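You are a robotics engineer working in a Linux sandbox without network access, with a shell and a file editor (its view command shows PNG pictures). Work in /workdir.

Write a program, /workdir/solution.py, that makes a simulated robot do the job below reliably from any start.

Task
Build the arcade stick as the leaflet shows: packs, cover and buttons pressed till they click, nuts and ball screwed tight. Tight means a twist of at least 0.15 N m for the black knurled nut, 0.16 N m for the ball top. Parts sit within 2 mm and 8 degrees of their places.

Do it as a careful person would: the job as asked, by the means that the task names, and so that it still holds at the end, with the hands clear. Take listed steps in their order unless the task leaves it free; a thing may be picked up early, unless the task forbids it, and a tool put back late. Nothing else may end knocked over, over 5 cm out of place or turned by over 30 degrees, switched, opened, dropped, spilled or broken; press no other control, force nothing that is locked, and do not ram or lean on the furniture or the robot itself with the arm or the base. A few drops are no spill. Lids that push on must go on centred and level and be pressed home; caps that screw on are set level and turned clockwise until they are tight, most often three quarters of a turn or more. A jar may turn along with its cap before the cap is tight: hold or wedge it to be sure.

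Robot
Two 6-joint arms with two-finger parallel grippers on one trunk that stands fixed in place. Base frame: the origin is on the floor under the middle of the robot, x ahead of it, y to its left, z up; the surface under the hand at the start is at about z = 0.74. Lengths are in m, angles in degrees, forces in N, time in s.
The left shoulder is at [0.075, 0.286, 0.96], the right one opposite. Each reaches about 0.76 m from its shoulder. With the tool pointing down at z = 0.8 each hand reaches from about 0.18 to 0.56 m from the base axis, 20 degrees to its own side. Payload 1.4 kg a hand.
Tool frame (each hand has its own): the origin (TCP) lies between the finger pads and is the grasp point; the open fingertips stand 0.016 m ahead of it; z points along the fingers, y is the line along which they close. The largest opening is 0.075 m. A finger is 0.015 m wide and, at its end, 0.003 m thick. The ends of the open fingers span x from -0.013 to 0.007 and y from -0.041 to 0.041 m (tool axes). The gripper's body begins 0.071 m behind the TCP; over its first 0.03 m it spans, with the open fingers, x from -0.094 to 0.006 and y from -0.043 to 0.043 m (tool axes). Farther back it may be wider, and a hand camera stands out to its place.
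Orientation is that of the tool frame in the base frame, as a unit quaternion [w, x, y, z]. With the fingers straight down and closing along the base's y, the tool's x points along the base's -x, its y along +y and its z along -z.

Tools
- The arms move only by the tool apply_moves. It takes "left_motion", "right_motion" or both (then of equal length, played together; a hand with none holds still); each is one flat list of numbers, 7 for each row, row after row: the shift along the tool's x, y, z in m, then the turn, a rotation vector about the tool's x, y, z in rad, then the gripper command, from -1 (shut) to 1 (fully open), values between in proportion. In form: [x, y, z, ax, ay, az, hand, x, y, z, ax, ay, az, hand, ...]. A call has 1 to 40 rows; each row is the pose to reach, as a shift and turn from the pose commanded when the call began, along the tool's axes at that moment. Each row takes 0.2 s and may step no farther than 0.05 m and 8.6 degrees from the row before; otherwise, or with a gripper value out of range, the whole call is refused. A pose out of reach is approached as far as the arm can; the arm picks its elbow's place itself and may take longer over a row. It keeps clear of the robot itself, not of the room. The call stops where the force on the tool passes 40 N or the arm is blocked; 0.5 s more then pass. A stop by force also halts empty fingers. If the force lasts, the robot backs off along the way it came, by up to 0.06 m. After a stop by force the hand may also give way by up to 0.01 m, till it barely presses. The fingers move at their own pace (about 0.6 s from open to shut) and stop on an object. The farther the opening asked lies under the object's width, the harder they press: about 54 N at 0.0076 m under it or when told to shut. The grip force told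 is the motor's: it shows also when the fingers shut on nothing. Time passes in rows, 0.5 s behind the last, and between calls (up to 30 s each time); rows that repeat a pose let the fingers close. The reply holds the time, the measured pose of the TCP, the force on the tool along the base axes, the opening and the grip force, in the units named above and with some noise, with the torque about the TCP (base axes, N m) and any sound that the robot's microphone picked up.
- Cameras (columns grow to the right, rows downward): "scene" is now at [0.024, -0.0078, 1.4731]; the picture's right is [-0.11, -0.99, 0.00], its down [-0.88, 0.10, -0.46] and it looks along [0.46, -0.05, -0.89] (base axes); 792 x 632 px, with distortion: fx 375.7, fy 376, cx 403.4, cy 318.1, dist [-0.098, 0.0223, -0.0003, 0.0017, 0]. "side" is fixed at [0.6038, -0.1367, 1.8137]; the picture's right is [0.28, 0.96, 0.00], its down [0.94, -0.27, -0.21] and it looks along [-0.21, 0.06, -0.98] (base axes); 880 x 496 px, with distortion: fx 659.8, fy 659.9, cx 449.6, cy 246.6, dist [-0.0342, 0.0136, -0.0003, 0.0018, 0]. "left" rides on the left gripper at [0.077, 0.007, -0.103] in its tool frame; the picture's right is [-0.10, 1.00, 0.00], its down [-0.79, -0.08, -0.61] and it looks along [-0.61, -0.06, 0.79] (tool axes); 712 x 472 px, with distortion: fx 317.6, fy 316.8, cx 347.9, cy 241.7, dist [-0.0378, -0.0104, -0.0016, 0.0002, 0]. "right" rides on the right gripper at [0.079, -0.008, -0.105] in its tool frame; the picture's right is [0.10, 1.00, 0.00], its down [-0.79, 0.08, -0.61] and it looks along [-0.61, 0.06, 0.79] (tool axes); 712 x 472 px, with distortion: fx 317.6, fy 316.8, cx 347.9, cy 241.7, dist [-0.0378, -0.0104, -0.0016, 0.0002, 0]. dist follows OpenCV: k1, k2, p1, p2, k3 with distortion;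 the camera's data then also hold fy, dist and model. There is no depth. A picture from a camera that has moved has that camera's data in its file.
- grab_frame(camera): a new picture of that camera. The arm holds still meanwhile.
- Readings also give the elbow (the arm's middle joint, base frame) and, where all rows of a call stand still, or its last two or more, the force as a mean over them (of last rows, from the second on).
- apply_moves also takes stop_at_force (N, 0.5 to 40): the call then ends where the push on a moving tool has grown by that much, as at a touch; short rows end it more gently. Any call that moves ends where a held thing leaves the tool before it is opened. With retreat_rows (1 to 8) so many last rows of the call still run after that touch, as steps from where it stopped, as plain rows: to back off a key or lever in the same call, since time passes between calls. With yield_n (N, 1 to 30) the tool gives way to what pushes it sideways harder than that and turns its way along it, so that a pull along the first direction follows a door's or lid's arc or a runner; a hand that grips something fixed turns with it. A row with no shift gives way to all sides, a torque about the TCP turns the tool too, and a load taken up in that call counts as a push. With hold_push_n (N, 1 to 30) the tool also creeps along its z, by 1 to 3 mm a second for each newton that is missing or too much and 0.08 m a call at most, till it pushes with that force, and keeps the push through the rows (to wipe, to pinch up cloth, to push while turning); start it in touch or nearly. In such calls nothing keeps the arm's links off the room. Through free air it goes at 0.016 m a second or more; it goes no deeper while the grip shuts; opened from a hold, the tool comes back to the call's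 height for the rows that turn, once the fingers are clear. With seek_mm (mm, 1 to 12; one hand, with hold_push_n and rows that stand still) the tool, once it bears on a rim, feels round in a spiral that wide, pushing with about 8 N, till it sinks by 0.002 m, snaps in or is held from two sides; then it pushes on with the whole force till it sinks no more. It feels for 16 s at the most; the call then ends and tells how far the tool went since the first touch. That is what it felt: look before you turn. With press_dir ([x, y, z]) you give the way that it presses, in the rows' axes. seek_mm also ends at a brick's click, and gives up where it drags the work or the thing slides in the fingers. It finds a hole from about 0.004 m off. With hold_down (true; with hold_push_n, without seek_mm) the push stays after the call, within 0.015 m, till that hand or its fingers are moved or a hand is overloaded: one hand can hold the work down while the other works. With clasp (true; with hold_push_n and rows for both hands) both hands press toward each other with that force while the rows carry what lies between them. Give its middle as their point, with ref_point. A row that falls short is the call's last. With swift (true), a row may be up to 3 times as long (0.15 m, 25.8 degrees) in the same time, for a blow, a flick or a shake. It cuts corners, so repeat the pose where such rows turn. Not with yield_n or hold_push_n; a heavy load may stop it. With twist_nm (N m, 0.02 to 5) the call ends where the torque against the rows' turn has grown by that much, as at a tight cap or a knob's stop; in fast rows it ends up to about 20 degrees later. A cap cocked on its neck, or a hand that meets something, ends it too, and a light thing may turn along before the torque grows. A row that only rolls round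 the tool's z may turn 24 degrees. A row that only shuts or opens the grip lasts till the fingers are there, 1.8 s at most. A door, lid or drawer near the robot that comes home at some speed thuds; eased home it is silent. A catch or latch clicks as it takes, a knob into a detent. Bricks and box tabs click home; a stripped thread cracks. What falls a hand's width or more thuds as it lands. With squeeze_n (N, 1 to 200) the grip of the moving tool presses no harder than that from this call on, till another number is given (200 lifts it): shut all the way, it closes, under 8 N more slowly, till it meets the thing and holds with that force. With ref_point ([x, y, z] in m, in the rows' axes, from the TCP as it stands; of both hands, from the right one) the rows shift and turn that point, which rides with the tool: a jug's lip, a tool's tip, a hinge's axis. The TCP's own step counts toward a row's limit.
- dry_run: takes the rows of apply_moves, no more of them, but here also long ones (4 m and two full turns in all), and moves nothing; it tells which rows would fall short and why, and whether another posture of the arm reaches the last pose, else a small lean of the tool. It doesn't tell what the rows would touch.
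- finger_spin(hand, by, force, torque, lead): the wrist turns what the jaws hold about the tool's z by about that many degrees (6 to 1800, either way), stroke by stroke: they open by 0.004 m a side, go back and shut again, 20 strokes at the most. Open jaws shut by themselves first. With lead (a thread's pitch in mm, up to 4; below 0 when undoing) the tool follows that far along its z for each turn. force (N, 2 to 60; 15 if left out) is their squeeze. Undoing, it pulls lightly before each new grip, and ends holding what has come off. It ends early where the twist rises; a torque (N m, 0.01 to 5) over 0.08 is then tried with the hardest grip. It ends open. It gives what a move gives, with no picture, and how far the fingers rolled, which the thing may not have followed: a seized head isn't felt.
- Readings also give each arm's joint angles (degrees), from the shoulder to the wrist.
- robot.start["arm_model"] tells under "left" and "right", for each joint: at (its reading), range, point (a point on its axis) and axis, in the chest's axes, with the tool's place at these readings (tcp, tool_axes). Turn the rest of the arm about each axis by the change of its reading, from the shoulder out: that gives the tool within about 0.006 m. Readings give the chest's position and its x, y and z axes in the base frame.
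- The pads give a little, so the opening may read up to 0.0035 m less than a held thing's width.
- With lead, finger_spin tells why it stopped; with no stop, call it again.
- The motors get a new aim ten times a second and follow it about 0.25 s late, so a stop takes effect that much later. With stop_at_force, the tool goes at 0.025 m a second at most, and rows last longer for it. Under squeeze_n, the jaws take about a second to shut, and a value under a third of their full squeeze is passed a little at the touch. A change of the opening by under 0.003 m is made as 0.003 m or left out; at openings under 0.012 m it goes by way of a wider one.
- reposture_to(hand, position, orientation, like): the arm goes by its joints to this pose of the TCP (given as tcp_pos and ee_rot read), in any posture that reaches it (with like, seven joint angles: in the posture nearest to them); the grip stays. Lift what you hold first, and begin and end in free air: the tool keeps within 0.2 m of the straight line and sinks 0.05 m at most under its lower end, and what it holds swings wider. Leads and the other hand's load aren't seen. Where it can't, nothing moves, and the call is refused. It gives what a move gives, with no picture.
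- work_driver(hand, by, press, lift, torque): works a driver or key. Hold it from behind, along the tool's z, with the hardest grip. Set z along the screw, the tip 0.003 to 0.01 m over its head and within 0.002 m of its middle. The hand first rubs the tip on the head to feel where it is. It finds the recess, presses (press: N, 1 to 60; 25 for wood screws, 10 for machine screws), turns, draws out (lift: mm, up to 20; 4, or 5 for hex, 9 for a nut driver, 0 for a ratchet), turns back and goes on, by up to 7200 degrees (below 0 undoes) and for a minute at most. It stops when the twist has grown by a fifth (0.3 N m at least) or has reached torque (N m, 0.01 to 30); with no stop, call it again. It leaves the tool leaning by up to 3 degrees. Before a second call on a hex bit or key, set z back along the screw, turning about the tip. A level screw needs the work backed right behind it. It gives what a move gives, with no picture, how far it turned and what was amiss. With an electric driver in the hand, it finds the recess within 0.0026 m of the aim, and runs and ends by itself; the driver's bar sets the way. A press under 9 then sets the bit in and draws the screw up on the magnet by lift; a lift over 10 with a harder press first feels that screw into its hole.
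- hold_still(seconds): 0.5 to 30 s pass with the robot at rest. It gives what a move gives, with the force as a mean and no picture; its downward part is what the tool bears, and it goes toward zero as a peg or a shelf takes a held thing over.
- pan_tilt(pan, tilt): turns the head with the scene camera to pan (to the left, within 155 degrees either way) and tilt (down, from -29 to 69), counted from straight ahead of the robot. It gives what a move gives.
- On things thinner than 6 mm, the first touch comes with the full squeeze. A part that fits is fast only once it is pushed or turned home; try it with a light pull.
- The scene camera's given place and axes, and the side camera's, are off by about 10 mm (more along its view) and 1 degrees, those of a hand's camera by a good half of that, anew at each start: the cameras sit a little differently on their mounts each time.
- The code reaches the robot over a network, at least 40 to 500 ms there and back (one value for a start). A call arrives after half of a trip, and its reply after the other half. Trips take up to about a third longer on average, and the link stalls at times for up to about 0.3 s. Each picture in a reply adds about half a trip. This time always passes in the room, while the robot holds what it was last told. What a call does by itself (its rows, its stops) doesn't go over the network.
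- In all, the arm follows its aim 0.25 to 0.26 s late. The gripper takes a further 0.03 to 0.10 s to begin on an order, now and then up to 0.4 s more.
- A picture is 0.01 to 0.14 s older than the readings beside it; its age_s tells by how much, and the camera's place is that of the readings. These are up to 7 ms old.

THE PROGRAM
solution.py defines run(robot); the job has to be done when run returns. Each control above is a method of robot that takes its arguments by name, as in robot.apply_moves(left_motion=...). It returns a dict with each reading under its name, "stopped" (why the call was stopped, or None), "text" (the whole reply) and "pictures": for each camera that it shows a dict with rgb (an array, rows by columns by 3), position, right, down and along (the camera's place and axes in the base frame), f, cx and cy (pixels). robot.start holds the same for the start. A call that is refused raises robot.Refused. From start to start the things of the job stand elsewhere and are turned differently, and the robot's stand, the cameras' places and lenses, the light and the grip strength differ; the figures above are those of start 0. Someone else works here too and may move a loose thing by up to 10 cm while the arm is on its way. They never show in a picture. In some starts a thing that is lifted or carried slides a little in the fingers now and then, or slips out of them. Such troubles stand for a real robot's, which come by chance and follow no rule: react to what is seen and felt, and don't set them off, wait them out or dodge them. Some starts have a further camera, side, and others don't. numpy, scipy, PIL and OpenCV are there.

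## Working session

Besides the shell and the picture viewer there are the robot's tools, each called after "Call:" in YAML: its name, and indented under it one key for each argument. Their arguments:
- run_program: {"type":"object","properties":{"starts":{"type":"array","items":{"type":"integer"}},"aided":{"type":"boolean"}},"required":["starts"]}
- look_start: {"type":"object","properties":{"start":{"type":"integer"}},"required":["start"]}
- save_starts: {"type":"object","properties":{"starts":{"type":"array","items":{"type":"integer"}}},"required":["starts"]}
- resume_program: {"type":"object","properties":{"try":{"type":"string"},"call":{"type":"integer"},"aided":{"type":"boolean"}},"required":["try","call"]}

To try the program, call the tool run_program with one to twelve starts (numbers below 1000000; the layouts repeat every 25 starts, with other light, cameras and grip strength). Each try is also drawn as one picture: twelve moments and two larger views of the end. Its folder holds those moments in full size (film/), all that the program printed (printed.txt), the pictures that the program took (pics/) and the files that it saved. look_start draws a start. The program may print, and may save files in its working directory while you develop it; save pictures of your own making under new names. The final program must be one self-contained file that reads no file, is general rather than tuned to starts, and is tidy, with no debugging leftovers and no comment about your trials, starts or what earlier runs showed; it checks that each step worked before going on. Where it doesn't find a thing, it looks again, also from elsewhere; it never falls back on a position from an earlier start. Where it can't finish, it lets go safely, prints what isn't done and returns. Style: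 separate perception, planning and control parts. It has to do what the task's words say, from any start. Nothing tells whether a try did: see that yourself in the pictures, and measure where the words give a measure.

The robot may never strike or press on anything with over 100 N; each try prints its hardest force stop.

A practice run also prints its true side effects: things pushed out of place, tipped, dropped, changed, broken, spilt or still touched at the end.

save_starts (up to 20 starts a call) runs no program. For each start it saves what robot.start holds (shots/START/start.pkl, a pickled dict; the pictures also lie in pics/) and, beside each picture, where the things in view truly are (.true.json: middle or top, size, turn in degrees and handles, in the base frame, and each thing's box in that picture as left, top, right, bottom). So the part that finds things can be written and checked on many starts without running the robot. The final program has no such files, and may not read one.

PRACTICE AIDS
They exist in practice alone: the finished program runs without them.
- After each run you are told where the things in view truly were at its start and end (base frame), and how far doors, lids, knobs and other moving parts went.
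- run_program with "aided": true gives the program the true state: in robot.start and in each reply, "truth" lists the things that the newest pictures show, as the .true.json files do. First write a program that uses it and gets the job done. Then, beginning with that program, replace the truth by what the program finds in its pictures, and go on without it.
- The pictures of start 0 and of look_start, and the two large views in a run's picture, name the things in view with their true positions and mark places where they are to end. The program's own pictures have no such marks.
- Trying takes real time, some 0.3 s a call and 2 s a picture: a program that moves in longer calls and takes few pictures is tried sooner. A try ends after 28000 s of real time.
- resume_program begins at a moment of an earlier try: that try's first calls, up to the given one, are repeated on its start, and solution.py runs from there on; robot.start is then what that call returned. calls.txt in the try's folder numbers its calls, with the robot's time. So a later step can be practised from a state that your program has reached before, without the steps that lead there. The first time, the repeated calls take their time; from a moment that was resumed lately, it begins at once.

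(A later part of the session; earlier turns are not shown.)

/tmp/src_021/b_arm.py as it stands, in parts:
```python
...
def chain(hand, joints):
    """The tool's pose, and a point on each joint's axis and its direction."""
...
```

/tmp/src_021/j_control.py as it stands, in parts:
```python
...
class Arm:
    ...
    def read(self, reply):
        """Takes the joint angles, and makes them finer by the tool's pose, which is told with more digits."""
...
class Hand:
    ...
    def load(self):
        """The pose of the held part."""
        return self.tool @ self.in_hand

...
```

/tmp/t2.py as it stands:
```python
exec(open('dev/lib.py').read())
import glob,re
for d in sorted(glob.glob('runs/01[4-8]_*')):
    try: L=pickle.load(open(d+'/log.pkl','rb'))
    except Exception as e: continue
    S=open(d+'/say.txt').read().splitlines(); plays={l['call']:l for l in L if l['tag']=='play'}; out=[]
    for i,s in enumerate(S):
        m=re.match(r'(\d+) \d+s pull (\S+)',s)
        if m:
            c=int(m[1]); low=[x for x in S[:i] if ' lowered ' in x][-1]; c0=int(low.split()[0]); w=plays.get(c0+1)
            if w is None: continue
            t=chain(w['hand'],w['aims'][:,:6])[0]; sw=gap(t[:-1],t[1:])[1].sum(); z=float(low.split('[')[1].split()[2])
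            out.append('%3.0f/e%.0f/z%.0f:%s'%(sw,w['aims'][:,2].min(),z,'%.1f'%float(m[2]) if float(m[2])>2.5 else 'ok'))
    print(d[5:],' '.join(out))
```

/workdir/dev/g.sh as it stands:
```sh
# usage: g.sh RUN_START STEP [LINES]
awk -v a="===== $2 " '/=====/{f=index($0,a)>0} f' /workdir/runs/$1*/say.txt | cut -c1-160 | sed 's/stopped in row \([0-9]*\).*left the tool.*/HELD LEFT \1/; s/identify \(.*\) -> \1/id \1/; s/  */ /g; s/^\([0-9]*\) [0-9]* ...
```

Call:
run_program:
  starts: [374,375,376,377,378,379,380,381,382,383,384,385]
  aided: true

```text
start 374: the program ran to its end; ended at 1463 s after 698 calls; force stops 0; side effects: none; picture: runs/021_start374/film.png
truly, at the start (base frame, m): lever unit middle [0.495, 0.275, 0.782], turned -90.0 degrees; shaft sleeve middle [0.314, 0.125, 0.762], turned -154.0 degrees; dust washer middle [0.385, 0.315, 0.758], turned -90.0 degrees; battery pack middle [0.51, 0.37, 0.757], turned 90.0 degrees; encoder module middle [0.288, 0.225, 0.757], turned 88.0 degrees; bay cover middle [0.32, 0.34, 0.755], turned -90.0 degrees; black knurled nut middle [0.309, 0.068, 0.755], turned 37.0 degrees; black knurled nut middle [0.263, 0.171, 0.751], turned -89.0 degrees; ball top middle [0.406, 0.545, 0.757], turned -105.0 degrees; small white button middle [0.278, -0.09, 0.762], turned -120.0 degrees; small orange button middle [0.279, -0.155, 0.762], turned -19.0 degrees; small white button middle [0.559, -0.351, 0.753], turned -7.0 degrees; large red button middle [0.455, -0.203, 0.762], turned -90.0 degrees; large yellow button middle [0.405, -0.252, 0.762], turned -83.0 degrees; large green button middle [0.321, 0.004, 0.762], turned 122.0 degrees; large blue button middle [0.426, -0.324, 0.758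], turned 108.0 degrees
truly, at the end (base frame, m): lever unit middle [0.423, 0.152, 0.806], turned -90.0 degrees; shaft sleeve middle [0.423, 0.152, 0.815], turned 36.0 degrees; dust washer middle [0.424, 0.152, 0.802], turned -91.0 degrees; encoder module middle [0.512, 0.109, 0.799], turned -90.0 degrees; bay cover middle [0.512, 0.138, 0.805], turned 90.0 degrees; black knurled nut middle [0.464, 0.153, 0.808], turned 100.0 degrees; black knurled nut middle [0.38, 0.153, 0.808], turned -92.0 degrees; ball top middle [0.423, 0.152, 0.85], turned -141.0 degrees; small white button middle [0.512, 0.016, 0.792], turned 50.0 degrees; small orange button middle [0.512, -0.021, 0.792], turned -139.0 degrees; small white button middle [0.512, -0.058, 0.792], turned 161.0 degrees; large red button middle [0.422, -0.021, 0.792], turned -138.0 degrees; large yellow button middle [0.416, -0.058, 0.792], turned -23.0 degrees; large green button middle [0.46, -0.021, 0.792], turned -76.0 degrees; large blue button middle [0.422, 0.016, 0.792], turned 168.0 degrees; large green button middle [0.408, 0.053, 0.792], turned -177.0 degrees
mishap: the lever unit is no longer where it was
The arcade stick is built.

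start 375: the program ran to its end; ended at 1449 s after 747 calls; force stops 0; side effects: none; picture: runs/021_start375/film.png
truly, at the start (base frame, m): lever unit middle [0.445, 0.125, 0.782], turned -90.0 degrees; shaft sleeve middle [0.262, -0.114, 0.762], turned 94.0 degrees; dust washer middle [0.335, 0.165, 0.758], turned -90.0 degrees; battery pack middle [0.45, 0.285, 0.756], turned 158.0 degrees; encoder module middle [0.491, 0.185, 0.757], turned 19.0 degrees; bay cover middle [0.27, 0.19, 0.755], turned -90.0 degrees; black knurled nut middle [0.296, -0.308, 0.755], turned 8.0 degrees; black knurled nut middle [0.264, 0.102, 0.755], turned -106.0 degrees; ball top middle [0.313, 0.333, 0.757], turned 159.0 degrees; small white button middle [0.407, -0.457, 0.762], turned -88.0 degrees; small orange button middle [0.228, -0.199, 0.762], turned 93.0 degrees; small white button middle [0.254, -0.441, 0.762], turned 30.0 degrees; large red button middle [0.468, -0.351, 0.762], turned 3.0 degrees; large yellow button middle [0.313, -0.438, 0.762], turned 146.0 degrees; large green button middle [0.404, -0.359, 0.762], turned 173.0 degrees; large blue button middle [0.246, -0.343, 0.762], turned 140.0 degrees
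truly, at the end (base frame, m): lever unit middle [0.373, 0.003, 0.806], turned -90.0 degrees; shaft sleeve middle [0.373, 0.003, 0.815], turned -166.0 degrees; dust washer middle [0.373, 0.002, 0.802], turned -92.0 degrees; battery pack middle [0.463, 0.014, 0.799], turned -90.0 degrees; encoder module middle [0.463, -0.041, 0.799], turned -90.0 degrees; bay cover middle [0.463, -0.012, 0.805], turned -90.0 degrees; black knurled nut middle [0.331, 0.003, 0.808], turned 75.0 degrees; black knurled nut middle [0.415, 0.003, 0.808], turned 145.0 degrees; ball top middle [0.373, 0.003, 0.85], turned 89.0 degrees; small white button middle [0.463, -0.134, 0.792], turned -97.0 degrees; small orange button middle [0.463, -0.171, 0.792], turned 124.0 degrees; small white button middle [0.463, -0.208, 0.792], turned 32.0 degrees; large red button middle [0.373, -0.171, 0.792], turned -9.0 degrees; large yellow button middle [0.367, -0.208, 0.792], turned -115.0 degrees; large green button middle [0.411, -0.171, 0.792], turned -54.0 degrees; large blue button middle [0.373, -0.134, 0.792], turned 147.0 degrees
The arcade stick is built.

start 376: the program ran to its end; ended at 1508 s after 686 calls; force stops 0; side effects: none; picture: runs/021_start376/film.png
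truly, at the start (base frame, m): lever unit middle [0.445, 0.325, 0.782], turned -90.0 degrees; shaft sleeve middle [0.387, 0.47, 0.762], turned 24.0 degrees; dust washer middle [0.335, 0.365, 0.758], turned -90.0 degrees; battery pack middle [0.49, 0.437, 0.757], turned -67.0 degrees; encoder module middle [0.397, 0.42, 0.757], turned -90.0 degrees; bay cover middle [0.24, 0.344, 0.755], turned 84.0 degrees; black knurled nut middle [0.253, 0.159, 0.755], turned 8.0 degrees; black knurled nut middle [0.341, 0.319, 0.755], turned 83.0 degrees; ball top middle [0.246, 0.448, 0.765], turned -73.0 degrees; small white button middle [0.375, -0.229, 0.762], turned -137.0 degrees; small orange button middle [0.261, -0.24, 0.762], turned 95.0 degrees; small white button middle [0.441, -0.152, 0.762], turned 134.0 degrees; large red button middle [0.254, 0.052, 0.762], turned 18.0 degrees; large yellow button middle [0.454, -0.083, 0.762], turned 158.0 degrees; large green button middle [0.254, -0.028, 0.762], turned 153.0 degrees; large blue button middle [0.316, -0.235, 0.762], turned -15.0 degrees
truly, at the end (base frame, m): lever unit middle [0.373, 0.203, 0.806], turned -90.0 degrees; shaft sleeve middle [0.373, 0.203, 0.815], turned -56.0 degrees; dust washer middle [0.373, 0.203, 0.802], turned -56.0 degrees; battery pack middle [0.463, 0.213, 0.799], turned -90.0 degrees; encoder module middle [0.463, 0.158, 0.799], turned -90.0 degrees; bay cover middle [0.463, 0.187, 0.805], turned 90.0 degrees; black knurled nut middle [0.331, 0.203, 0.808], turned -21.0 degrees; black knurled nut middle [0.415, 0.202, 0.808], turned -38.0 degrees; ball top middle [0.373, 0.203, 0.85], turned -70.0 degrees; small white button middle [0.463, -0.009, 0.792], turned -153.0 degrees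; small orange button middle [0.463, 0.028, 0.792], turned -35.0 degrees; small white button middle [0.463, 0.065, 0.792], turned 70.0 degrees; large red button middle [0.397, 0.102, 0.792], turned 13.0 degrees; large yellow button middle [0.411, 0.065, 0.792], turned 170.0 degrees; large green button middle [0.359, 0.103, 0.792], turned -147.0 degrees; large blue button middle [0.405, -0.009, 0.792], turned 59.0 degrees
mishap: the fingers missed the battery pack
The arcade stick is built.

start 377: the program ran to its end; ended at 1753 s after 768 calls; force stops 0; side effects: none; picture: runs/021_start377/film.png
truly, at the start (base frame, m): lever unit middle [0.541, 0.333, 0.782], turned -60.0 degrees; shaft sleeve middle [0.435, 0.305, 0.762], turned -90.0 degrees; dust washer middle [0.435, 0.365, 0.758], turned -90.0 degrees; battery pack middle [0.557, 0.488, 0.755], turned -171.0 degrees; encoder module middle [0.497, 0.42, 0.757], turned -90.0 degrees; bay cover middle [0.339, 0.256, 0.755], turned -98.0 degrees; black knurled nut middle [0.316, -0.162, 0.748], turned -172.0 degrees; black knurled nut middle [0.353, -0.001, 0.755], turned 166.0 degrees; ball top middle [0.471, 0.565, 0.758], turned 55.0 degrees; small white button middle [0.371, -0.116, 0.762], turned -123.0 degrees; small orange button middle [0.578, -0.139, 0.762], turned 142.0 degrees; small white button middle [0.493, -0.14, 0.762], turned -71.0 degrees; large red button middle [0.436, -0.273, 0.758], turned 143.0 degrees; large yellow button middle [0.454, -0.209, 0.762], turned -137.0 degrees; large green button middle [0.637, -0.193, 0.758], turned 64.0 degrees; large blue button middle [0.364, -0.198, 0.762], turned 143.0 degrees
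truly, at the end (base frame, m): lever unit middle [0.473, 0.203, 0.806], turned -90.0 degrees; shaft sleeve middle [0.473, 0.202, 0.815], turned 13.0 degrees; dust washer middle [0.473, 0.202, 0.802], turned -105.0 degrees; battery pack middle [0.562, 0.214, 0.799], turned -90.0 degrees; encoder module middle [0.562, 0.159, 0.799], turned -90.0 degrees; bay cover middle [0.562, 0.188, 0.805], turned 90.0 degrees; black knurled nut middle [0.43, 0.202, 0.808], turned 71.0 degrees; black knurled nut middle [0.514, 0.202, 0.808], turned 145.0 degrees; ball top middle [0.473, 0.203, 0.85], turned -148.0 degrees; small white button middle [0.563, -0.008, 0.792], turned -165.0 degrees; small orange button middle [0.563, 0.029, 0.792], turned -157.0 degrees; small white button middle [0.563, 0.066, 0.792], turned -125.0 degrees; large red button middle [0.473, 0.028, 0.792], turned -80.0 degrees; large yellow button middle [0.511, 0.065, 0.792], turned -99.0 degrees; large green button middle [0.511, 0.028, 0.792], turned 123.0 degrees; large blue button middle [0.473, 0.065, 0.792], turned -140.0 degrees
The arcade stick is built.

start 378: the program ran to its end; ended at 2401 s after 1272 calls; force stops 0; side effects: stick button0 is still touched; picture: runs/021_start378/film.png
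truly, at the start (base frame, m): lever unit middle [0.545, 0.125, 0.782], turned -90.0 degrees; shaft sleeve middle [0.454, 0.1, 0.762], turned 141.0 degrees; dust washer middle [0.435, 0.165, 0.758], turned -90.0 degrees; battery pack middle [0.493, 0.287, 0.755], turned -72.0 degrees; encoder module middle [0.497, 0.22, 0.757], turned -90.0 degrees; bay cover middle [0.357, 0.261, 0.755], turned -68.0 degrees; black knurled nut middle [0.359, 0.108, 0.755], turned 127.0 degrees; black knurled nut middle [0.335, -0.092, 0.755], turned -118.0 degrees; ball top middle [0.331, 0.158, 0.765], turned 105.0 degrees; small white button middle [0.381, -0.418, 0.762], turned -110.0 degrees; small orange button middle [0.427, -0.321, 0.762], turned 161.0 degrees; small white button middle [0.375, -0.194, 0.762], turned 8.0 degrees; large red button middle [0.448, -0.432, 0.762], turned 121.0 degrees; large yellow button middle [0.661, -0.407, 0.756], turned 92.0 degrees; large green button middle [0.488, -0.314, 0.762], turned -85.0 degrees; large blue button middle [0.508, -0.412, 0.762], turned -10.0 degrees
truly, at the end (base frame, m): lever unit middle [0.473, 0.002, 0.806], turned -90.0 degrees; shaft sleeve middle [0.473, 0.002, 0.816], turned 62.0 degrees; dust washer middle [0.473, 0.002, 0.81], turned 75.0 degrees; battery pack middle [0.563, 0.013, 0.799], turned -91.0 degrees; encoder module middle [0.563, -0.041, 0.8], turned -91.0 degrees; bay cover middle [0.563, -0.013, 0.805], turned -90.0 degrees; black knurled nut middle [0.489, 0.016, 0.808], turned 54.0 degrees; black knurled nut middle [0.515, 0.002, 0.808], turned -58.0 degrees; ball top middle [0.473, 0.002, 0.85], turned 96.0 degrees; small white button middle [0.563, -0.209, 0.792], turned -166.0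 degrees; small orange button middle [0.563, -0.172, 0.792], turned 11.0 degrees; small white button middle [0.563, -0.135, 0.792], turned 177.0 degrees; large red button middle [0.473, -0.172, 0.8], turned -148.0 degrees; large yellow button middle [0.661, -0.407, 0.756], turned 92.0 degrees; large green button middle [0.511, -0.172, 0.792], turned -9.0 degrees; large blue button middle [0.505, -0.209, 0.792], turned 112.0 degrees
mishap: the fingers missed what they were to turn
mishap: no hand can look there
mishap: no hand can look there
mishap: no hand can look there
mishap: no hand can look there
mishap: no hand can look there
mishap: the shaft sleeve is not home on its seat
mishap: no shaft sleeve was found
mishap: no shaft sleeve was found
mishap: no shaft sleeve was found
mishap: no shaft sleeve was found
mishap: the dust washer is not home on its seat
mishap: list.remove(x): x not in list
mishap: no hand can look there
mishap: no hand can look there
mishap: no hand can look there
mishap: something is in the way of the right hand
capped

start 379: the program ran to its end; ended at 1589 s after 742 calls; force stops 0; side effects: none; picture: runs/021_start379/film.png
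truly, at the start (base frame, m): lever unit middle [0.545, 0.125, 0.782], turned -90.0 degrees; shaft sleeve middle [0.536, 0.269, 0.762], turned 93.0 degrees; dust washer middle [0.435, 0.165, 0.758], turned -90.0 degrees; battery pack middle [0.576, 0.229, 0.757], turned 1.0 degrees; encoder module middle [0.483, 0.278, 0.757], turned -92.0 degrees; bay cover middle [0.37, 0.19, 0.755], turned -90.0 degrees; black knurled nut middle [0.326, -0.057, 0.755], turned -20.0 degrees; black knurled nut middle [0.454, 0.107, 0.755], turned 112.0 degrees; ball top middle [0.433, 0.235, 0.765], turned -90.0 degrees; small white button middle [0.389, -0.291, 0.762], turned 37.0 degrees; small orange button middle [0.327, -0.288, 0.762], turned -147.0 degrees; small white button middle [0.496, -0.437, 0.762], turned 159.0 degrees; large red button middle [0.493, -0.36, 0.762], turned 138.0 degrees; large yellow button middle [0.659, -0.436, 0.756], turned -82.0 degrees; large green button middle [0.35, -0.453, 0.762], turned -20.0 degrees; large blue button middle [0.408, -0.445, 0.762], turned 171.0 degrees
truly, at the end (base frame, m): lever unit middle [0.473, 0.002, 0.806], turned 90.0 degrees; shaft sleeve middle [0.473, 0.002, 0.815], turned 15.0 degrees; dust washer middle [0.473, 0.001, 0.802], turned -160.0 degrees; battery pack middle [0.562, 0.014, 0.799], turned -90.0 degrees; encoder module middle [0.562, -0.041, 0.799], turned -91.0 degrees; bay cover middle [0.562, -0.012, 0.805], turned -90.0 degrees; black knurled nut middle [0.43, 0.003, 0.808], turned -24.0 degrees; black knurled nut middle [0.514, 0.003, 0.808], turned 38.0 degrees; ball top middle [0.473, 0.002, 0.85], turned -158.0 degrees; small white button middle [0.562, -0.134, 0.792], turned -123.0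 degrees; small orange button middle [0.563, -0.171, 0.792], turned 29.0 degrees; small white button middle [0.563, -0.208, 0.792], turned -10.0 degrees; large red button middle [0.473, -0.171, 0.792], turned -148.0 degrees; large yellow button middle [0.467, -0.208, 0.792], turned -115.0 degrees; large green button middle [0.458, -0.097, 0.792], turned 40.0 degrees; large blue button middle [0.505, -0.208, 0.792], turned -111.0 degrees
The arcade stick is built.

start 380: the program ran to its end; ended at 1381 s after 711 calls; force stops 0; side effects: none; picture: runs/021_start380/film.png
truly, at the start (base frame, m): lever unit middle [0.445, 0.275, 0.782], turned -90.0 degrees; shaft sleeve middle [0.254, 0.209, 0.762], turned 48.0 degrees; dust washer middle [0.335, 0.315, 0.758], turned -90.0 degrees; battery pack middle [0.485, 0.368, 0.757], turned -55.0 degrees; encoder module middle [0.379, 0.422, 0.757], turned -65.0 degrees; bay cover middle [0.27, 0.34, 0.755], turned -90.0 degrees; black knurled nut middle [0.245, 0.438, 0.748], turned -127.0 degrees; black knurled nut middle [0.234, 0.017, 0.755], turned 108.0 degrees; ball top middle [0.283, 0.51, 0.757], turned 63.0 degrees; small white button middle [0.246, -0.074, 0.762], turned 69.0 degrees; small orange button middle [0.328, -0.245, 0.762], turned 15.0 degrees; small white button middle [0.327, -0.197, 0.762], turned 135.0 degrees; large red button middle [0.28, -0.343, 0.756], turned -28.0 degrees; large yellow button middle [0.226, -0.146, 0.762], turned 86.0 degrees; large green button middle [0.283, -0.137, 0.762], turned -93.0 degrees; large blue button middle [0.276, -0.232, 0.762], turned -87.0 degrees
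truly, at the end (base frame, m): lever unit middle [0.372, 0.152, 0.806], turned -90.0 degrees; shaft sleeve middle [0.372, 0.152, 0.815], turned 148.0 degrees; dust washer middle [0.372, 0.152, 0.802], turned -87.0 degrees; battery pack middle [0.462, 0.164, 0.799], turned -90.0 degrees; bay cover middle [0.462, 0.138, 0.805], turned 90.0 degrees; black knurled nut middle [0.33, 0.152, 0.808], turned 34.0 degrees; black knurled nut middle [0.414, 0.152, 0.808], turned 74.0 degrees; ball top middle [0.372, 0.152, 0.85], turned 154.0 degrees; small white button middle [0.462, 0.016, 0.792], turned -1.0 degrees; small orange button middle [0.463, -0.021, 0.792], turned -33.0 degrees; small white button middle [0.463, -0.058, 0.792], turned -6.0 degrees; large red button middle [0.373, -0.022, 0.792], turned 56.0 degrees; large yellow button middle [0.41, 0.015, 0.792], turned -34.0 degrees; large green button middle [0.411, -0.022, 0.792], turned 14.0 degrees; large blue button middle [0.405, -0.059, 0.792], turned -61.0 degrees; large green button middle [0.358, 0.052, 0.792], turned 23.0 degrees
mishap: the left arm was stopped: stopped in row 3 (left hand): the held thing left the tool; the commanded pose is now the measured one
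The arcade stick is built.

start 381: the program ran to its end; ended at 1692 s after 713 calls; force stops 0; side effects: none; picture: runs/021_start381/film.png
truly, at the start (base frame, m): lever unit middle [0.445, 0.225, 0.782], turned -90.0 degrees; shaft sleeve middle [0.538, 0.388, 0.746], turned 128.0 degrees; dust washer middle [0.335, 0.265, 0.758], turned -90.0 degrees; battery pack middle [0.479, 0.329, 0.757], turned -86.0 degrees; encoder module middle [0.425, 0.343, 0.757], turned 4.0 degrees; bay cover middle [0.27, 0.29, 0.755], turned -90.0 degrees; black knurled nut middle [0.261, -0.039, 0.755], turned 48.0 degrees; black knurled nut middle [0.277, 0.053, 0.755], turned -152.0 degrees; ball top middle [0.333, 0.335, 0.765], turned -90.0 degrees; small white button middle [0.511, -0.398, 0.753], turned 27.0 degrees; small orange button middle [0.519, -0.318, 0.762], turned 103.0 degrees; small white button middle [0.298, -0.266, 0.762], turned 167.0 degrees; large red button middle [0.43, -0.396, 0.756], turned -1.0 degrees; large yellow button middle [0.392, -0.177, 0.762], turned -154.0 degrees; large green button middle [0.398, -0.267, 0.762], turned -19.0 degrees; large blue button middle [0.248, -0.223, 0.762], turned -108.0 degrees
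truly, at the end (base frame, m): lever unit middle [0.373, 0.102, 0.806], turned -90.0 degrees; shaft sleeve middle [0.373, 0.102, 0.815], turned -75.0 degrees; dust washer middle [0.374, 0.101, 0.802], turned -92.0 degrees; battery pack middle [0.463, 0.113, 0.799], turned -90.0 degrees; encoder module middle [0.463, 0.058, 0.799], turned -90.0 degrees; bay cover middle [0.463, 0.087, 0.805], turned -90.0 degrees; black knurled nut middle [0.331, 0.102, 0.808], turned 0.0 degrees; black knurled nut middle [0.415, 0.102, 0.808], turned -159.0 degrees; ball top middle [0.373, 0.102, 0.85], turned 140.0 degrees; small white button middle [0.463, -0.109, 0.792], turned -162.0 degrees; small orange button middle [0.463, -0.072, 0.792], turned 121.0 degrees; small white button middle [0.463, -0.035, 0.792], turned -97.0 degrees; large red button middle [0.373, -0.072, 0.792], turned 147.0 degrees; large yellow button middle [0.411, -0.035, 0.792], turned -158.0 degrees; large green button middle [0.359, 0.002, 0.792], turned -17.0 degrees; large blue button middle [0.373, -0.035, 0.792], turned 160.0 degrees
mishap: the right arm was stopped: stopped in row 3 (right hand): the held thing left the tool; the commanded pose is now the measured one
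The arcade stick is built.

start 382: the program ran to its end; ended at 1646 s after 785 calls; force stops 0; side effects: none; picture: runs/021_start382/film.png
truly, at the start (base frame, m): lever unit middle [0.595, 0.175, 0.782], turned -90.0 degrees; shaft sleeve middle [0.647, 0.23, 0.762], turned 179.0 degrees; dust washer middle [0.485, 0.215, 0.758], turned -90.0 degrees; battery pack middle [0.483, 0.321, 0.757], turned -32.0 degrees; encoder module middle [0.411, 0.137, 0.757], turned -114.0 degrees; bay cover middle [0.42, 0.24, 0.755], turned -90.0 degrees; black knurled nut middle [0.449, -0.238, 0.755], turned 179.0 degrees; black knurled nut middle [0.575, 0.248, 0.755], turned 33.0 degrees; ball top middle [0.554, 0.425, 0.758], turned 167.0 degrees; small white button middle [0.465, -0.435, 0.753], turned 158.0 degrees; small orange button middle [0.649, -0.241, 0.762], turned -96.0 degrees; small white button middle [0.51, -0.23, 0.762], turned 46.0 degrees; large red button middle [0.555, -0.303, 0.762], turned -90.0 degrees; large yellow button middle [0.426, -0.405, 0.762], turned 78.0 degrees; large green button middle [0.42, -0.053, 0.762], turned -157.0 degrees; large blue button middle [0.385, -0.299, 0.762], turned 20.0 degrees
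truly, at the end (base frame, m): lever unit middle [0.521, 0.052, 0.806], turned -89.0 degrees; shaft sleeve middle [0.521, 0.053, 0.815], turned 124.0 degrees; dust washer middle [0.521, 0.053, 0.802], turned -87.0 degrees; battery pack middle [0.611, 0.064, 0.799], turned -89.0 degrees; encoder module middle [0.611, 0.009, 0.799], turned -90.0 degrees; bay cover middle [0.611, 0.038, 0.805], turned -90.0 degrees; black knurled nut middle [0.479, 0.052, 0.808], turned 94.0 degrees; black knurled nut middle [0.563, 0.053, 0.808], turned -22.0 degrees; ball top middle [0.521, 0.052, 0.85], turned -172.0 degrees; small white button middle [0.612, -0.158, 0.792], turned -58.0 degrees; small orange button middle [0.612, -0.121, 0.792], turned -73.0 degrees; small white button middle [0.612, -0.084, 0.792], turned 83.0 degrees; large red button middle [0.546, -0.047, 0.792], turned 6.0 degrees; large yellow button middle [0.517, -0.159, 0.792], turned 149.0 degrees; large green button middle [0.56, -0.121, 0.792], turned -123.0 degrees; large blue button middle [0.554, -0.158, 0.792], turned -125.0 degrees
The arcade stick is built.

start 383: the program ran to its end; ended at 1868 s after 936 calls; force stops 0; side effects: none; picture: runs/021_start383/film.png
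truly, at the start (base frame, m): lever unit middle [0.613, 0.171, 0.782], turned -34.0 degrees; shaft sleeve middle [0.424, -0.151, 0.762], turned 102.0 degrees; dust washer middle [0.485, 0.165, 0.758], turned -90.0 degrees; battery pack middle [0.639, 0.262, 0.757], turned 173.0 degrees; encoder module middle [0.558, 0.262, 0.757], turned -4.0 degrees; bay cover middle [0.398, 0.22, 0.755], turned 73.0 degrees; black knurled nut middle [0.388, 0.085, 0.755], turned -39.0 degrees; black knurled nut middle [0.492, 0.213, 0.755], turned -104.0 degrees; ball top middle [0.496, 0.263, 0.765], turned 76.0 degrees; small white button middle [0.585, -0.415, 0.762], turned -99.0 degrees; small orange button middle [0.576, -0.342, 0.762], turned -170.0 degrees; small white button middle [0.435, -0.356, 0.762], turned 124.0 degrees; large red button middle [0.655, -0.392, 0.762], turned -6.0 degrees; large yellow button middle [0.635, -0.451, 0.762], turned -88.0 degrees; large green button middle [0.501, -0.387, 0.762], turned 74.0 degrees; large blue button middle [0.378, -0.299, 0.762], turned -2.0 degrees
truly, at the end (base frame, m): lever unit middle [0.522, 0.002, 0.806], turned -89.0 degrees; shaft sleeve middle [0.523, 0.002, 0.815], turned -166.0 degrees; dust washer middle [0.524, 0.003, 0.802], turned 69.0 degrees; battery pack middle [0.612, 0.014, 0.799], turned -90.0 degrees; encoder module middle [0.612, -0.041, 0.799], turned -90.0 degrees; bay cover middle [0.612, -0.012, 0.805], turned -90.0 degrees; black knurled nut middle [0.48, 0.002, 0.808], turned -37.0 degrees; black knurled nut middle [0.564, 0.002, 0.808], turned -82.0 degrees; ball top middle [0.522, 0.002, 0.85], turned 65.0 degrees; small white button middle [0.613, -0.208, 0.792], turned -155.0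 degrees; small orange button middle [0.613, -0.171, 0.792], turned -56.0 degrees; small white button middle [0.613, -0.134, 0.792], turned 62.0 degrees; large red button middle [0.523, -0.172, 0.792], turned -11.0 degrees; large yellow button middle [0.561, -0.135, 0.792], turned -102.0 degrees; large green button middle [0.561, -0.172, 0.792], turned -104.0 degrees; large blue button middle [0.523, -0.135, 0.792], turned 70.0 degrees
mishap: the knurled nut is no longer where it was
mishap: the knurled nut is no longer where it was
mishap: the knurled nut is no longer where it was
mishap: the knurled nut is no longer where it was
The arcade stick is built.

start 384: the program ran to its end; ended at 1503 s after 723 calls; force stops 0; side effects: none; picture: runs/021_start384/film.png
truly, at the start (base frame, m): lever unit middle [0.445, 0.225, 0.782], turned -90.0 degrees; shaft sleeve middle [0.265, -0.051, 0.762], turned 79.0 degrees; dust washer middle [0.335, 0.265, 0.758], turned -90.0 degrees; battery pack middle [0.482, 0.365, 0.757], turned -61.0 degrees; encoder module middle [0.421, 0.291, 0.757], turned -58.0 degrees; bay cover middle [0.27, 0.29, 0.755], turned -90.0 degrees; black knurled nut middle [0.234, -0.097, 0.755], turned 65.0 degrees; black knurled nut middle [0.539, 0.264, 0.751], turned -96.0 degrees; ball top middle [0.378, 0.441, 0.757], turned 131.0 degrees; small white button middle [0.463, -0.306, 0.762], turned 124.0 degrees; small orange button middle [0.271, 0.097, 0.762], turned -139.0 degrees; small white button middle [0.238, 0.002, 0.762], turned -37.0 degrees; large red button middle [0.322, -0.339, 0.762], turned 148.0 degrees; large yellow button middle [0.54, -0.269, 0.758], turned -56.0 degrees; large green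 button middle [0.436, -0.18, 0.762], turned 68.0 degrees; large blue button middle [0.251, -0.357, 0.762], turned 120.0 degrees
truly, at the end (base frame, m): lever unit middle [0.373, 0.103, 0.806], turned -90.0 degrees; shaft sleeve middle [0.373, 0.102, 0.815], turned -103.0 degrees; dust washer middle [0.372, 0.102, 0.802], turned 153.0 degrees; battery pack middle [0.462, 0.114, 0.799], turned -90.0 degrees; encoder module middle [0.462, 0.059, 0.799], turned -90.0 degrees; bay cover middle [0.462, 0.088, 0.805], turned -90.0 degrees; black knurled nut middle [0.33, 0.102, 0.808], turned 47.0 degrees; black knurled nut middle [0.414, 0.102, 0.808], turned 138.0 degrees; ball top middle [0.373, 0.103, 0.85], turned -176.0 degrees; small white button middle [0.463, -0.108, 0.792], turned 3.0 degrees; small orange button middle [0.463, -0.071, 0.792], turned -123.0 degrees; small white button middle [0.462, -0.034, 0.792], turned 34.0 degrees; large red button middle [0.373, -0.072, 0.792], turned -156.0 degrees; large yellow button middle [0.41, -0.035, 0.792], turned 39.0 degrees; large green button middle [0.411, -0.072, 0.792], turned 132.0 degrees; large blue button middle [0.372, -0.035, 0.792], turned -31.0 degrees
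The arcade stick is built.

start 385: the program ran to its end; ended at 1802 s after 833 calls; force stops 1, the hardest at 40 N; side effects: none; picture: runs/021_start385/film.png
truly, at the start (base frame, m): lever unit middle [0.48, 0.245, 0.782], turned 37.0 degrees; shaft sleeve middle [0.376, 0.138, 0.762], turned 158.0 degrees; dust washer middle [0.335, 0.215, 0.758], turned -90.0 degrees; battery pack middle [0.392, 0.342, 0.755], turned -66.0 degrees; encoder module middle [0.392, 0.207, 0.757], turned 124.0 degrees; bay cover middle [0.24, 0.249, 0.755], turned -107.0 degrees; black knurled nut middle [0.232, -0.072, 0.755], turned -93.0 degrees; black knurled nut middle [0.212, 0.037, 0.749], turned 129.0 degrees; ball top middle [0.367, 0.271, 0.765], turned 0.0 degrees; small white button middle [0.334, -0.318, 0.762], turned -63.0 degrees; small orange button middle [0.48, -0.246, 0.762], turned 166.0 degrees; small white button middle [0.469, -0.387, 0.762], turned -126.0 degrees; large red button middle [0.557, -0.301, 0.756], turned 101.0 degrees; large yellow button middle [0.318, -0.25, 0.762], turned 167.0 degrees; large green button middle [0.413, -0.391, 0.762], turned 103.0 degrees; large blue button middle [0.25, -0.155, 0.762], turned -70.0 degrees
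truly, at the end (base frame, m): lever unit middle [0.373, 0.052, 0.806], turned 90.0 degrees; shaft sleeve middle [0.373, 0.052, 0.815], turned 172.0 degrees; dust washer middle [0.374, 0.051, 0.802], turned -94.0 degrees; battery pack middle [0.463, 0.063, 0.799], turned -90.0 degrees; encoder module middle [0.463, 0.008, 0.799], turned -90.0 degrees; bay cover middle [0.463, 0.037, 0.805], turned -90.0 degrees; black knurled nut middle [0.415, 0.052, 0.808], turned -135.0 degrees; black knurled nut middle [0.331, 0.052, 0.808], turned 57.0 degrees; ball top middle [0.373, 0.052, 0.85], turned -39.0 degrees; small white button middle [0.463, -0.085, 0.792], turned -49.0 degrees; small orange button middle [0.463, -0.122, 0.792], turned 163.0 degrees; small white button middle [0.463, -0.159, 0.792], turned 105.0 degrees; large red button middle [0.373, -0.122, 0.792], turned 87.0 degrees; large yellow button middle [0.411, -0.085, 0.792], turned 177.0 degrees; large green button middle [0.359, -0.048, 0.792], turned 111.0 degrees; large blue button middle [0.405, -0.159, 0.792], turned -74.0 degrees
mishap: the fingers missed the knurled nut
mishap: something is in the way of the right hand
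mishap: the fingers missed the knurled nut
mishap: no hand can take the knurled nut
mishap: no hand can take the knurled nut
mishap: the left arm was stopped: out of reach
The arcade stick is built.
```

```bash
cd /workdir; bash dev/g.sh 021_start378 5 60 | cut -c1-200
```

```text
312 ===== 5 knurled nut cpu 32
316 identify knurled nut -> dust washer views 1 rivals 0 score 0.56 tilt 0 slant 23 [ 4. -7.69 -6. ] [ 379.6 -411.16 749. ]
316 id red button views 1 rivals 0 score 1.90 tilt 0 slant 39 [0.44 1.47 0.48] [ 441.59 -431.08 762.98]
316 id orange button views 1 rivals 0 score 1.62 tilt 1 slant 49 [-0.23 2.29 0.08] [ 420.42 -319.7 762.58]
316 id white button views 1 rivals 0 score 2.02 tilt 0 slant 23 [-4.36 8.46 1.88] [ 374.83 -417.77 762.71]
318 identify knurled nut -> dust washer views 1 rivals 6 score 0.29 tilt 0 slant 45 [ -2.96 -21.54 -6.06] [ 372.64 -425. 748.94]
320 id knurled nut views 1 rivals 1 score 0.29 tilt 42 slant 55 [ 20.66 -32.89 2.23] [ 396.25 -436.36 757.23]
323 case [490.74 -92.44 803.22] support 0.69
325 MISHAP no hand can look there 
327 ===== 5 knurled nut cpu 38
330 MISHAP no hand can look there 
332 ===== 5 knurled nut cpu 38
337 case [489.29 -86.88 800.87] support 0.69
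339 id dust washer views 1 rivals 0 score 1.18 tilt 0 slant 26 [4.05 1.66 0.41] [422.56 166.5 758.11]
339 id shaft sleeve views 1 rivals 0 score 1.09 tilt 0 slant 34 [-12.98 -3.3 0.09] [441.64 101.79 762.59]
345 case [491.84 -87.84 801.54] support 0.69
347 MISHAP no hand can look there 
349 ===== 5 knurled nut cpu 43
352 MISHAP no hand can look there 
354 ===== 5 knurled nut cpu 43
356 MISHAP no hand can look there 
356 GAVE UP carry_out
```

```bash
cd /workdir; awk '$1>=110 && $1<=316' runs/021_start378/say.txt | grep -v " stroke \|>> apply_moves None" | cut -c1-200 | head -70
```

```text
111 195s press right lean 30
116 207s    >> apply_moves stopped in row 6 (right hand): the arm was blocked (hand on something outside); the commanded pose is now the measured one heard: snap
118 209s   done bay cover fast True
118 209s ===== 3 lever unit cpu 15
122 218s identify lever unit -> lever unit views 1 rivals 0 score 1.61 tilt 1 slant 30 [-0.69 -1.25  0.15] [533.74 126.55 782.65]
122 218s take lever unit left cost 1.0 lean 22 width 0.009000000000000001 rough False
125 220s identify lever unit -> lever unit views 2 rivals 0 score 1.73 tilt 0 slant 43 [-0.51 -0.44 -0.13] [533.22 126.11 782.52]
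125 220s identify shaft sleeve -> shaft sleeve views 1 rivals 0 score 1.00 tilt 1 slant 38 [-5.38  0.07 -0.24] [442.21 100.7  762.26]
126 226s at grasp [-0.15  0.38  1.64 -0.17 -0.14 -0.01]
128 230s at grasp [ 0.63 -0.73  1.75 -0.14 -0.26 -0.18]
130 233s at grasp [ 0.53 -0.86  1.18 -0.09 -0.31 -0.02]
131 234s gripped 0.0081 52.3 0.009000000000000001
133 236s held lever unit evidence 0.92 0.96 0.96 support 0.52 194 [ 0.15 -0.04  0.45 -0.03  0.   -0.28]
133 236s hover cost 0.6 lean 23
136 240s held lever unit evidence 0.91 0.85 0.85 support 0.49 193 [ 0.03 -0.04 -0.03 -0.01 -0.01 -0.01]
137 245s lowered to 19.7 [-0.21 -1.24 15.78 -0.14  0.09  0.02] [-4.6, 2.6, -1.6]
138 250s lowered to 8.3 [-0.72 -1.46  4.85 -0.37 -0.09  0.03] [2.7, -2.4, -0.6]
139 255s lowered to -3.0 [-0.37 -3.01  0.   -0.48 -0.23 -0.17] [2.2, -2.9, 5.7]
143 259s seated lever unit evidence 0.79 support 0.43 274 [ 0.77 -0.61  0.54 -0.3  -0.33  0.17]
143 259s SEATED lever unit
143 259s   truth [([0.474, 0.002, 0.806], -90.0, 0)]
143 259s   done lever unit fast False
143 259s ===== 4 knurled nut cpu 17
145 261s identify knurled nut -> knurled nut views 1 rivals 0 score 1.22 tilt 0 slant 24 [-0.44  0.1   0.07] [346.59 107.87 755.07]
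145 261s identify dust washer -> dust washer views 1 rivals 0 score 1.12 tilt 0 slant 40 [4.03 0.21 0.4 ] [422.41 165.31 758.1 ]
146 266s take knurled nut right cost 1.2 lean 22 width 0.022 rough False
149 273s identify knurled nut -> knurled nut views 2 rivals 0 score 1.21 tilt 0 slant 45 [0.35 0.46 0.17] [346.93 108.32 755.25]
149 273s identify ball top -> ball top views 1 rivals 0 score 1.64 tilt 1 slant 40 [-0.32  0.27 -0.18] [318.3  158.03 764.92]
149 273s bore False 0.00 shown 1001 turned 0 tilt 0 [ 0.07  0.02 -0.09]
150 279s at grasp [-0.44 -0.65 -0.21 -0.02 -0.01  0.02]
151 280s gripped 0.0208 52.2 0.022
153 281s held knurled nut evidence 0.41 0.95 1.00 support 0.66 56 [ 1.33 -0.04 -0.14 -0.02 -0.24  0.01]
153 281s hover cost 0.8 lean 22
156 287s held knurled nut evidence 0.90 0.94 0.82 support 0.63 54 [ 0.38 -0.05 -0.47  0.01 -0.36 -0.  ]
157 292s lowered to 2.0 [ 2.13  1.83  9.15  0.63 -0.7   0.21] [1.5, 0.9, 2.4]
159 296s pull 2.438084718518807 [-1.5, -0.6, -0.6]
162 300s screw right sweep 100.0 lean 23
166 309s at grasp [-0.58 -1.92 -3.04 -0.12  0.48  0.06]
168 312s at grasp [ 1.38  0.07 -0.99 -0.05 -0.12  0.03]
173 322s MISHAP the fingers missed what they were to turn 
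175 324s ===== 4 knurled nut cpu 21
179 328s seated knurled nut evidence 0.06 support 0.11 79 [ 0.24 -0.12  4.08 -0.02  0.05 -0.  ]
182 336s seated knurled nut evidence 0.11 support 0.14 79 [ 0.25  0.05  7.24 -0.08  0.04  0.  ]
185 345s seated knurled nut evidence 0.20 support 0.20 80 [-0.23  0.34 -1.98 -0.1   0.02  0.  ]
185 345s NOT SEATED knurled nut
185 345s   truth [([0.489, 0.006, 0.808], 99.0, 180)]
187 346s identify knurled nut -> knurled nut views 1 rivals 7 score 0.26 tilt 42 slant 44 [28.69 -2.75 -0.79] [532.76   0.35 807.21]
190 356s identify knurled nut -> dust washer views 1 rivals 0 score 0.17 tilt 0 slant 42 [ 6.59 14.3  -9.  ] [510.66  17.4  799.  ]
193 365s identify knurled nut -> dust washer views 1 rivals 1 score 0.25 tilt 0 slant 17 [-7.26 -8.71 -9.  ] [496.81  -5.6  799.  ]
195 370s identify knurled nut -> knurled nut views 1 rivals 0 score 1.25 tilt 0 slant 24 [0.97 0.17 0.  ] [324.88 -91.31 755.  ]
198 379s identify knurled nut -> knurled nut views 2 rivals 0 score 1.08 tilt 0 slant 32 [ 0.03 -0.85  0.93] [324.9  -92.16 755.94]
199 386s take knurled nut right cost 1.2 lean 22 width 0.022 rough False
202 390s identify knurled nut -> knurled nut views 3 rivals 0 score 1.01 tilt 0 slant 44 [-0.85  0.64 -0.4 ] [324.05 -91.52 755.54]
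203 396s at grasp [ 1.47  1.13  0.45  0.16 -0.44 -0.13]
204 397s gripped 0.0206 52.1 0.022
206 398s held knurled nut evidence 0.58 1.04 0.98 support 0.69 54 [-0.43 -0.2  -0.5  -0.05  1.72  0.02]
206 398s hover cost 1.0 lean 24
209 404s held knurled nut evidence 0.99 1.03 0.85 support 0.69 54 [ 0.4  -0.06 -0.63  0.1   0.33 -0.04]
210 410s lowered to 2.0 [ 1.93  2.17  9.91  0.66 -0.59  0.15] [0.3, 0.1, 3.8]
212 415s pull 16.1890482620195 [0.1, -0.2, -1.1]
213 416s hover cost 1.1 lean 25
216 420s held knurled nut evidence 1.06 1.09 0.87 support 0.72 54 [ 0.33 -0.11 -0.48  0.09  0.48 -0.04]
217 426s lowered to 2.0 [-2.25  0.57  5.93 -0.02  0.41  0.02] [0.0, 0.1, 3.4]
219 431s pull 1.067200875850105 [-4.8, -4.9, -5.8]
222 434s screw right sweep 100.0 lean 23
226 443s at grasp [ 2.73  0.27  5.14  0.43 -0.71  0.07]
228 446s at grasp [ 2.34  1.31  3.22  0.12 -0.65 -0.09]
230 450s at grasp [-2.42 -0.14  0.5  -0.29  0.18 -0.04]
285 564s   truth [([0.483, 0.013, 0.808], 69.0, 180), ([0.515, 0.002, 0.809], -94.0, 0)]
289 570s   truth [([0.482, 0.013, 0.808], 64.0, 180), ([0.515, 0.002, 0.808], 165.0, 0)]
```

```bash
cd /workdir; cat > /tmp/t5.py <<'EOF'
exec(open('dev/lib.py').read())
L=pickle.load(open('runs/021_start378/log.pkl','rb'))
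for l in L:
    if l['tag']=='play' and l['call'] in (157,158,159,160,210,211,212,217,218,219):
        a=l['aims'][-1,:6]; h=l['hand']; print(l['call'],len(l['aims']),'joints',l['joints'].round(1),'aim-j',(a-l['joints']).round(2),'z %.1f aimz %.1f'%(chain(h,l['joints'])[0][2,3]*1e3,chain(h,a)[0][2,3]*1e3))
EOF
python3 /tmp/t5.py; sed -i "s/'runs\/01\[4-8\]_\*'/'runs\/021_*'/" /tmp/t2.py; python3 /tmp/t2.py; grep -A12 "list.remove" runs/021_start378/say.txt | head -30 | cut -c1-160
```

```text
157 22 joints [ 33.4  57.7  52.7  46.8  81.8 -24.4] aim-j [ 0.14  1.03  0.44 -0.24  0.47  0.35] z 834.1 aimz 822.4
158 15 joints [ 36.4  61.5  45.   55.8 107.3  44.7] aim-j [ 0.25  2.26 -0.06  0.91  0.22  0.64] z 833.5 aimz 812.7
159 1 joints [ 36.3  61.4  44.7  56.9 107.3  44.7] aim-j [ 0.07 -0.53 -2.33  1.66  0.02 -0.04] z 835.8 aimz 851.4
160 2 joints [ 36.3  61.2  45.2  56.4 107.3  44.6] aim-j [ 0.1   0.33 -0.13 -0.54  0.03  0.02] z 835.4 aimz 833.5
210 22 joints [ 32.9  54.4  59.5  41.   80.4 -24.2] aim-j [ 0.13  1.1   0.68 -0.51  0.53  0.24] z 834.1 aimz 820.8
211 17 joints [ 37.4  61.3  45.7  56.7 111.8  55.3] aim-j [ 0.4   2.64 -0.62  1.54  0.47  0.79] z 833.9 aimz 812.2
212 1 joints [ 37.4  61.2  42.1  59.8 112.   55.5] aim-j [ 0.05 -0.77  0.95 -0.37 -0.24 -0.22] z 850.2 aimz 852.5
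217 22 joints [ 33.   54.4  60.2  41.   80.2 -23.9] aim-j [ 0.    0.62  0.75 -1.38  0.42  0.02] z 829.7 aimz 821.4
218 17 joints [ 37.9  61.3  46.5  56.  111.7  55.4] aim-j [ 0.03  2.18 -0.43  1.31  0.85  0.74] z 830.0 aimz 811.9
219 1 joints [ 37.8  62.3  44.1  58.  111.6  55.4] aim-j [ 0.1  -2.05 -0.11  0.74  0.15 -0.08] z 831.3 aimz 850.2
021_start374 136/e73/z7:ok  52/e84/z4:ok 145/e81/z5:ok
021_start375  61/e57/z4:ok  61/e79/z5:ok  56/e75/z6:ok
021_start376 135/e91/z2:ok  70/e122/z4:ok 196/e102/z6:ok
021_start377 126/e60/z4:ok  71/e91/z5:ok  56/e71/z6:ok
021_start378  70/e45/z9:ok  80/e45/z10:16.2  80/e46/z6:ok  76/e43/z6:ok
021_start379  80/e43/z5:ok  70/e53/z2:ok 115/e44/z6:ok
021_start380  56/e84/z3:ok  80/e116/z5:ok  53/e95/z8:ok
021_start381  56/e71/z4:ok  65/e104/z4:ok  75/e88/z5:ok
021_start382  61/e43/z4:2.6  61/e44/z6:ok  55/e47/z6:ok
021_start383  55/e44/z5:ok  75/e44/z5:ok  56/e45/z6:ok
021_start384  52/e83/z4:ok  90/e101/z4:ok 151/e98/z6:ok
021_start385  56/e51/z5:ok  85/e92/z4:ok  66/e82/z5:ok
895 1665s MISHAP list.remove(x): x not in list Traceback (most recent call last):
  File "solution.py", line 2586, in persist
    action(*arguments)
    ~~~~~~^^^^^^^^^^^^
  File "solution.py", line 2642, in carry_out
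    say('=====',LEAFLET_STEPS.index(step),step.kind.name,'cpu %.0f'%time.process_time()); dump(); _carry(s,step); say('  done',step.kind.name,'fast',s.mounted[s
                                                                                                  ~~~~~~^^^^^^^^
  File "solution.py", line 2566, in carry_out
    self.mount(step)
    ~~~~~~~~~~^^^^^^
  File "solution.py", line 2491, in mount
    hand, route = self.fetch(step)
                  ~~~~~~~~~~^^^^^^
--
ValueError: list.remove(x): x not in list

897 1668s ===== 7 dust washer cpu 206
902 1675s case [489.37 -86.91 800.73] support 0.69
904 1680s identify knurled nut -> dust washer views 1 rivals 1 score 0.34 tilt 0 slant 35 [20.9   6.06 -8.24] [ 417.62 -630.7   740.98]
906 1683s identify knurled nut -> dust washer views 1 rivals 4 score 0.26 tilt 0 slant 34 [-12.63  -6.83  -8.21] [ 384.08 -643.59  741.01]
908 1687s identify knurled nut -> dust washer views 1 rivals 3 score 0.28 tilt 0 slant 31 [-19.43   3.04  -8.22] [ 377.28 -633.72  740.99]
913 1698s case [491.86 -87.86 801.81] support 0.70
915 1702s MISHAP no hand can look there 
917 1704s ===== 7 dust washer cpu 213
920 1710s MISHAP no hand can look there 
922 1712s ===== 7 dust washer cpu 213
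924 1714s MISHAP no hand can look there 
```

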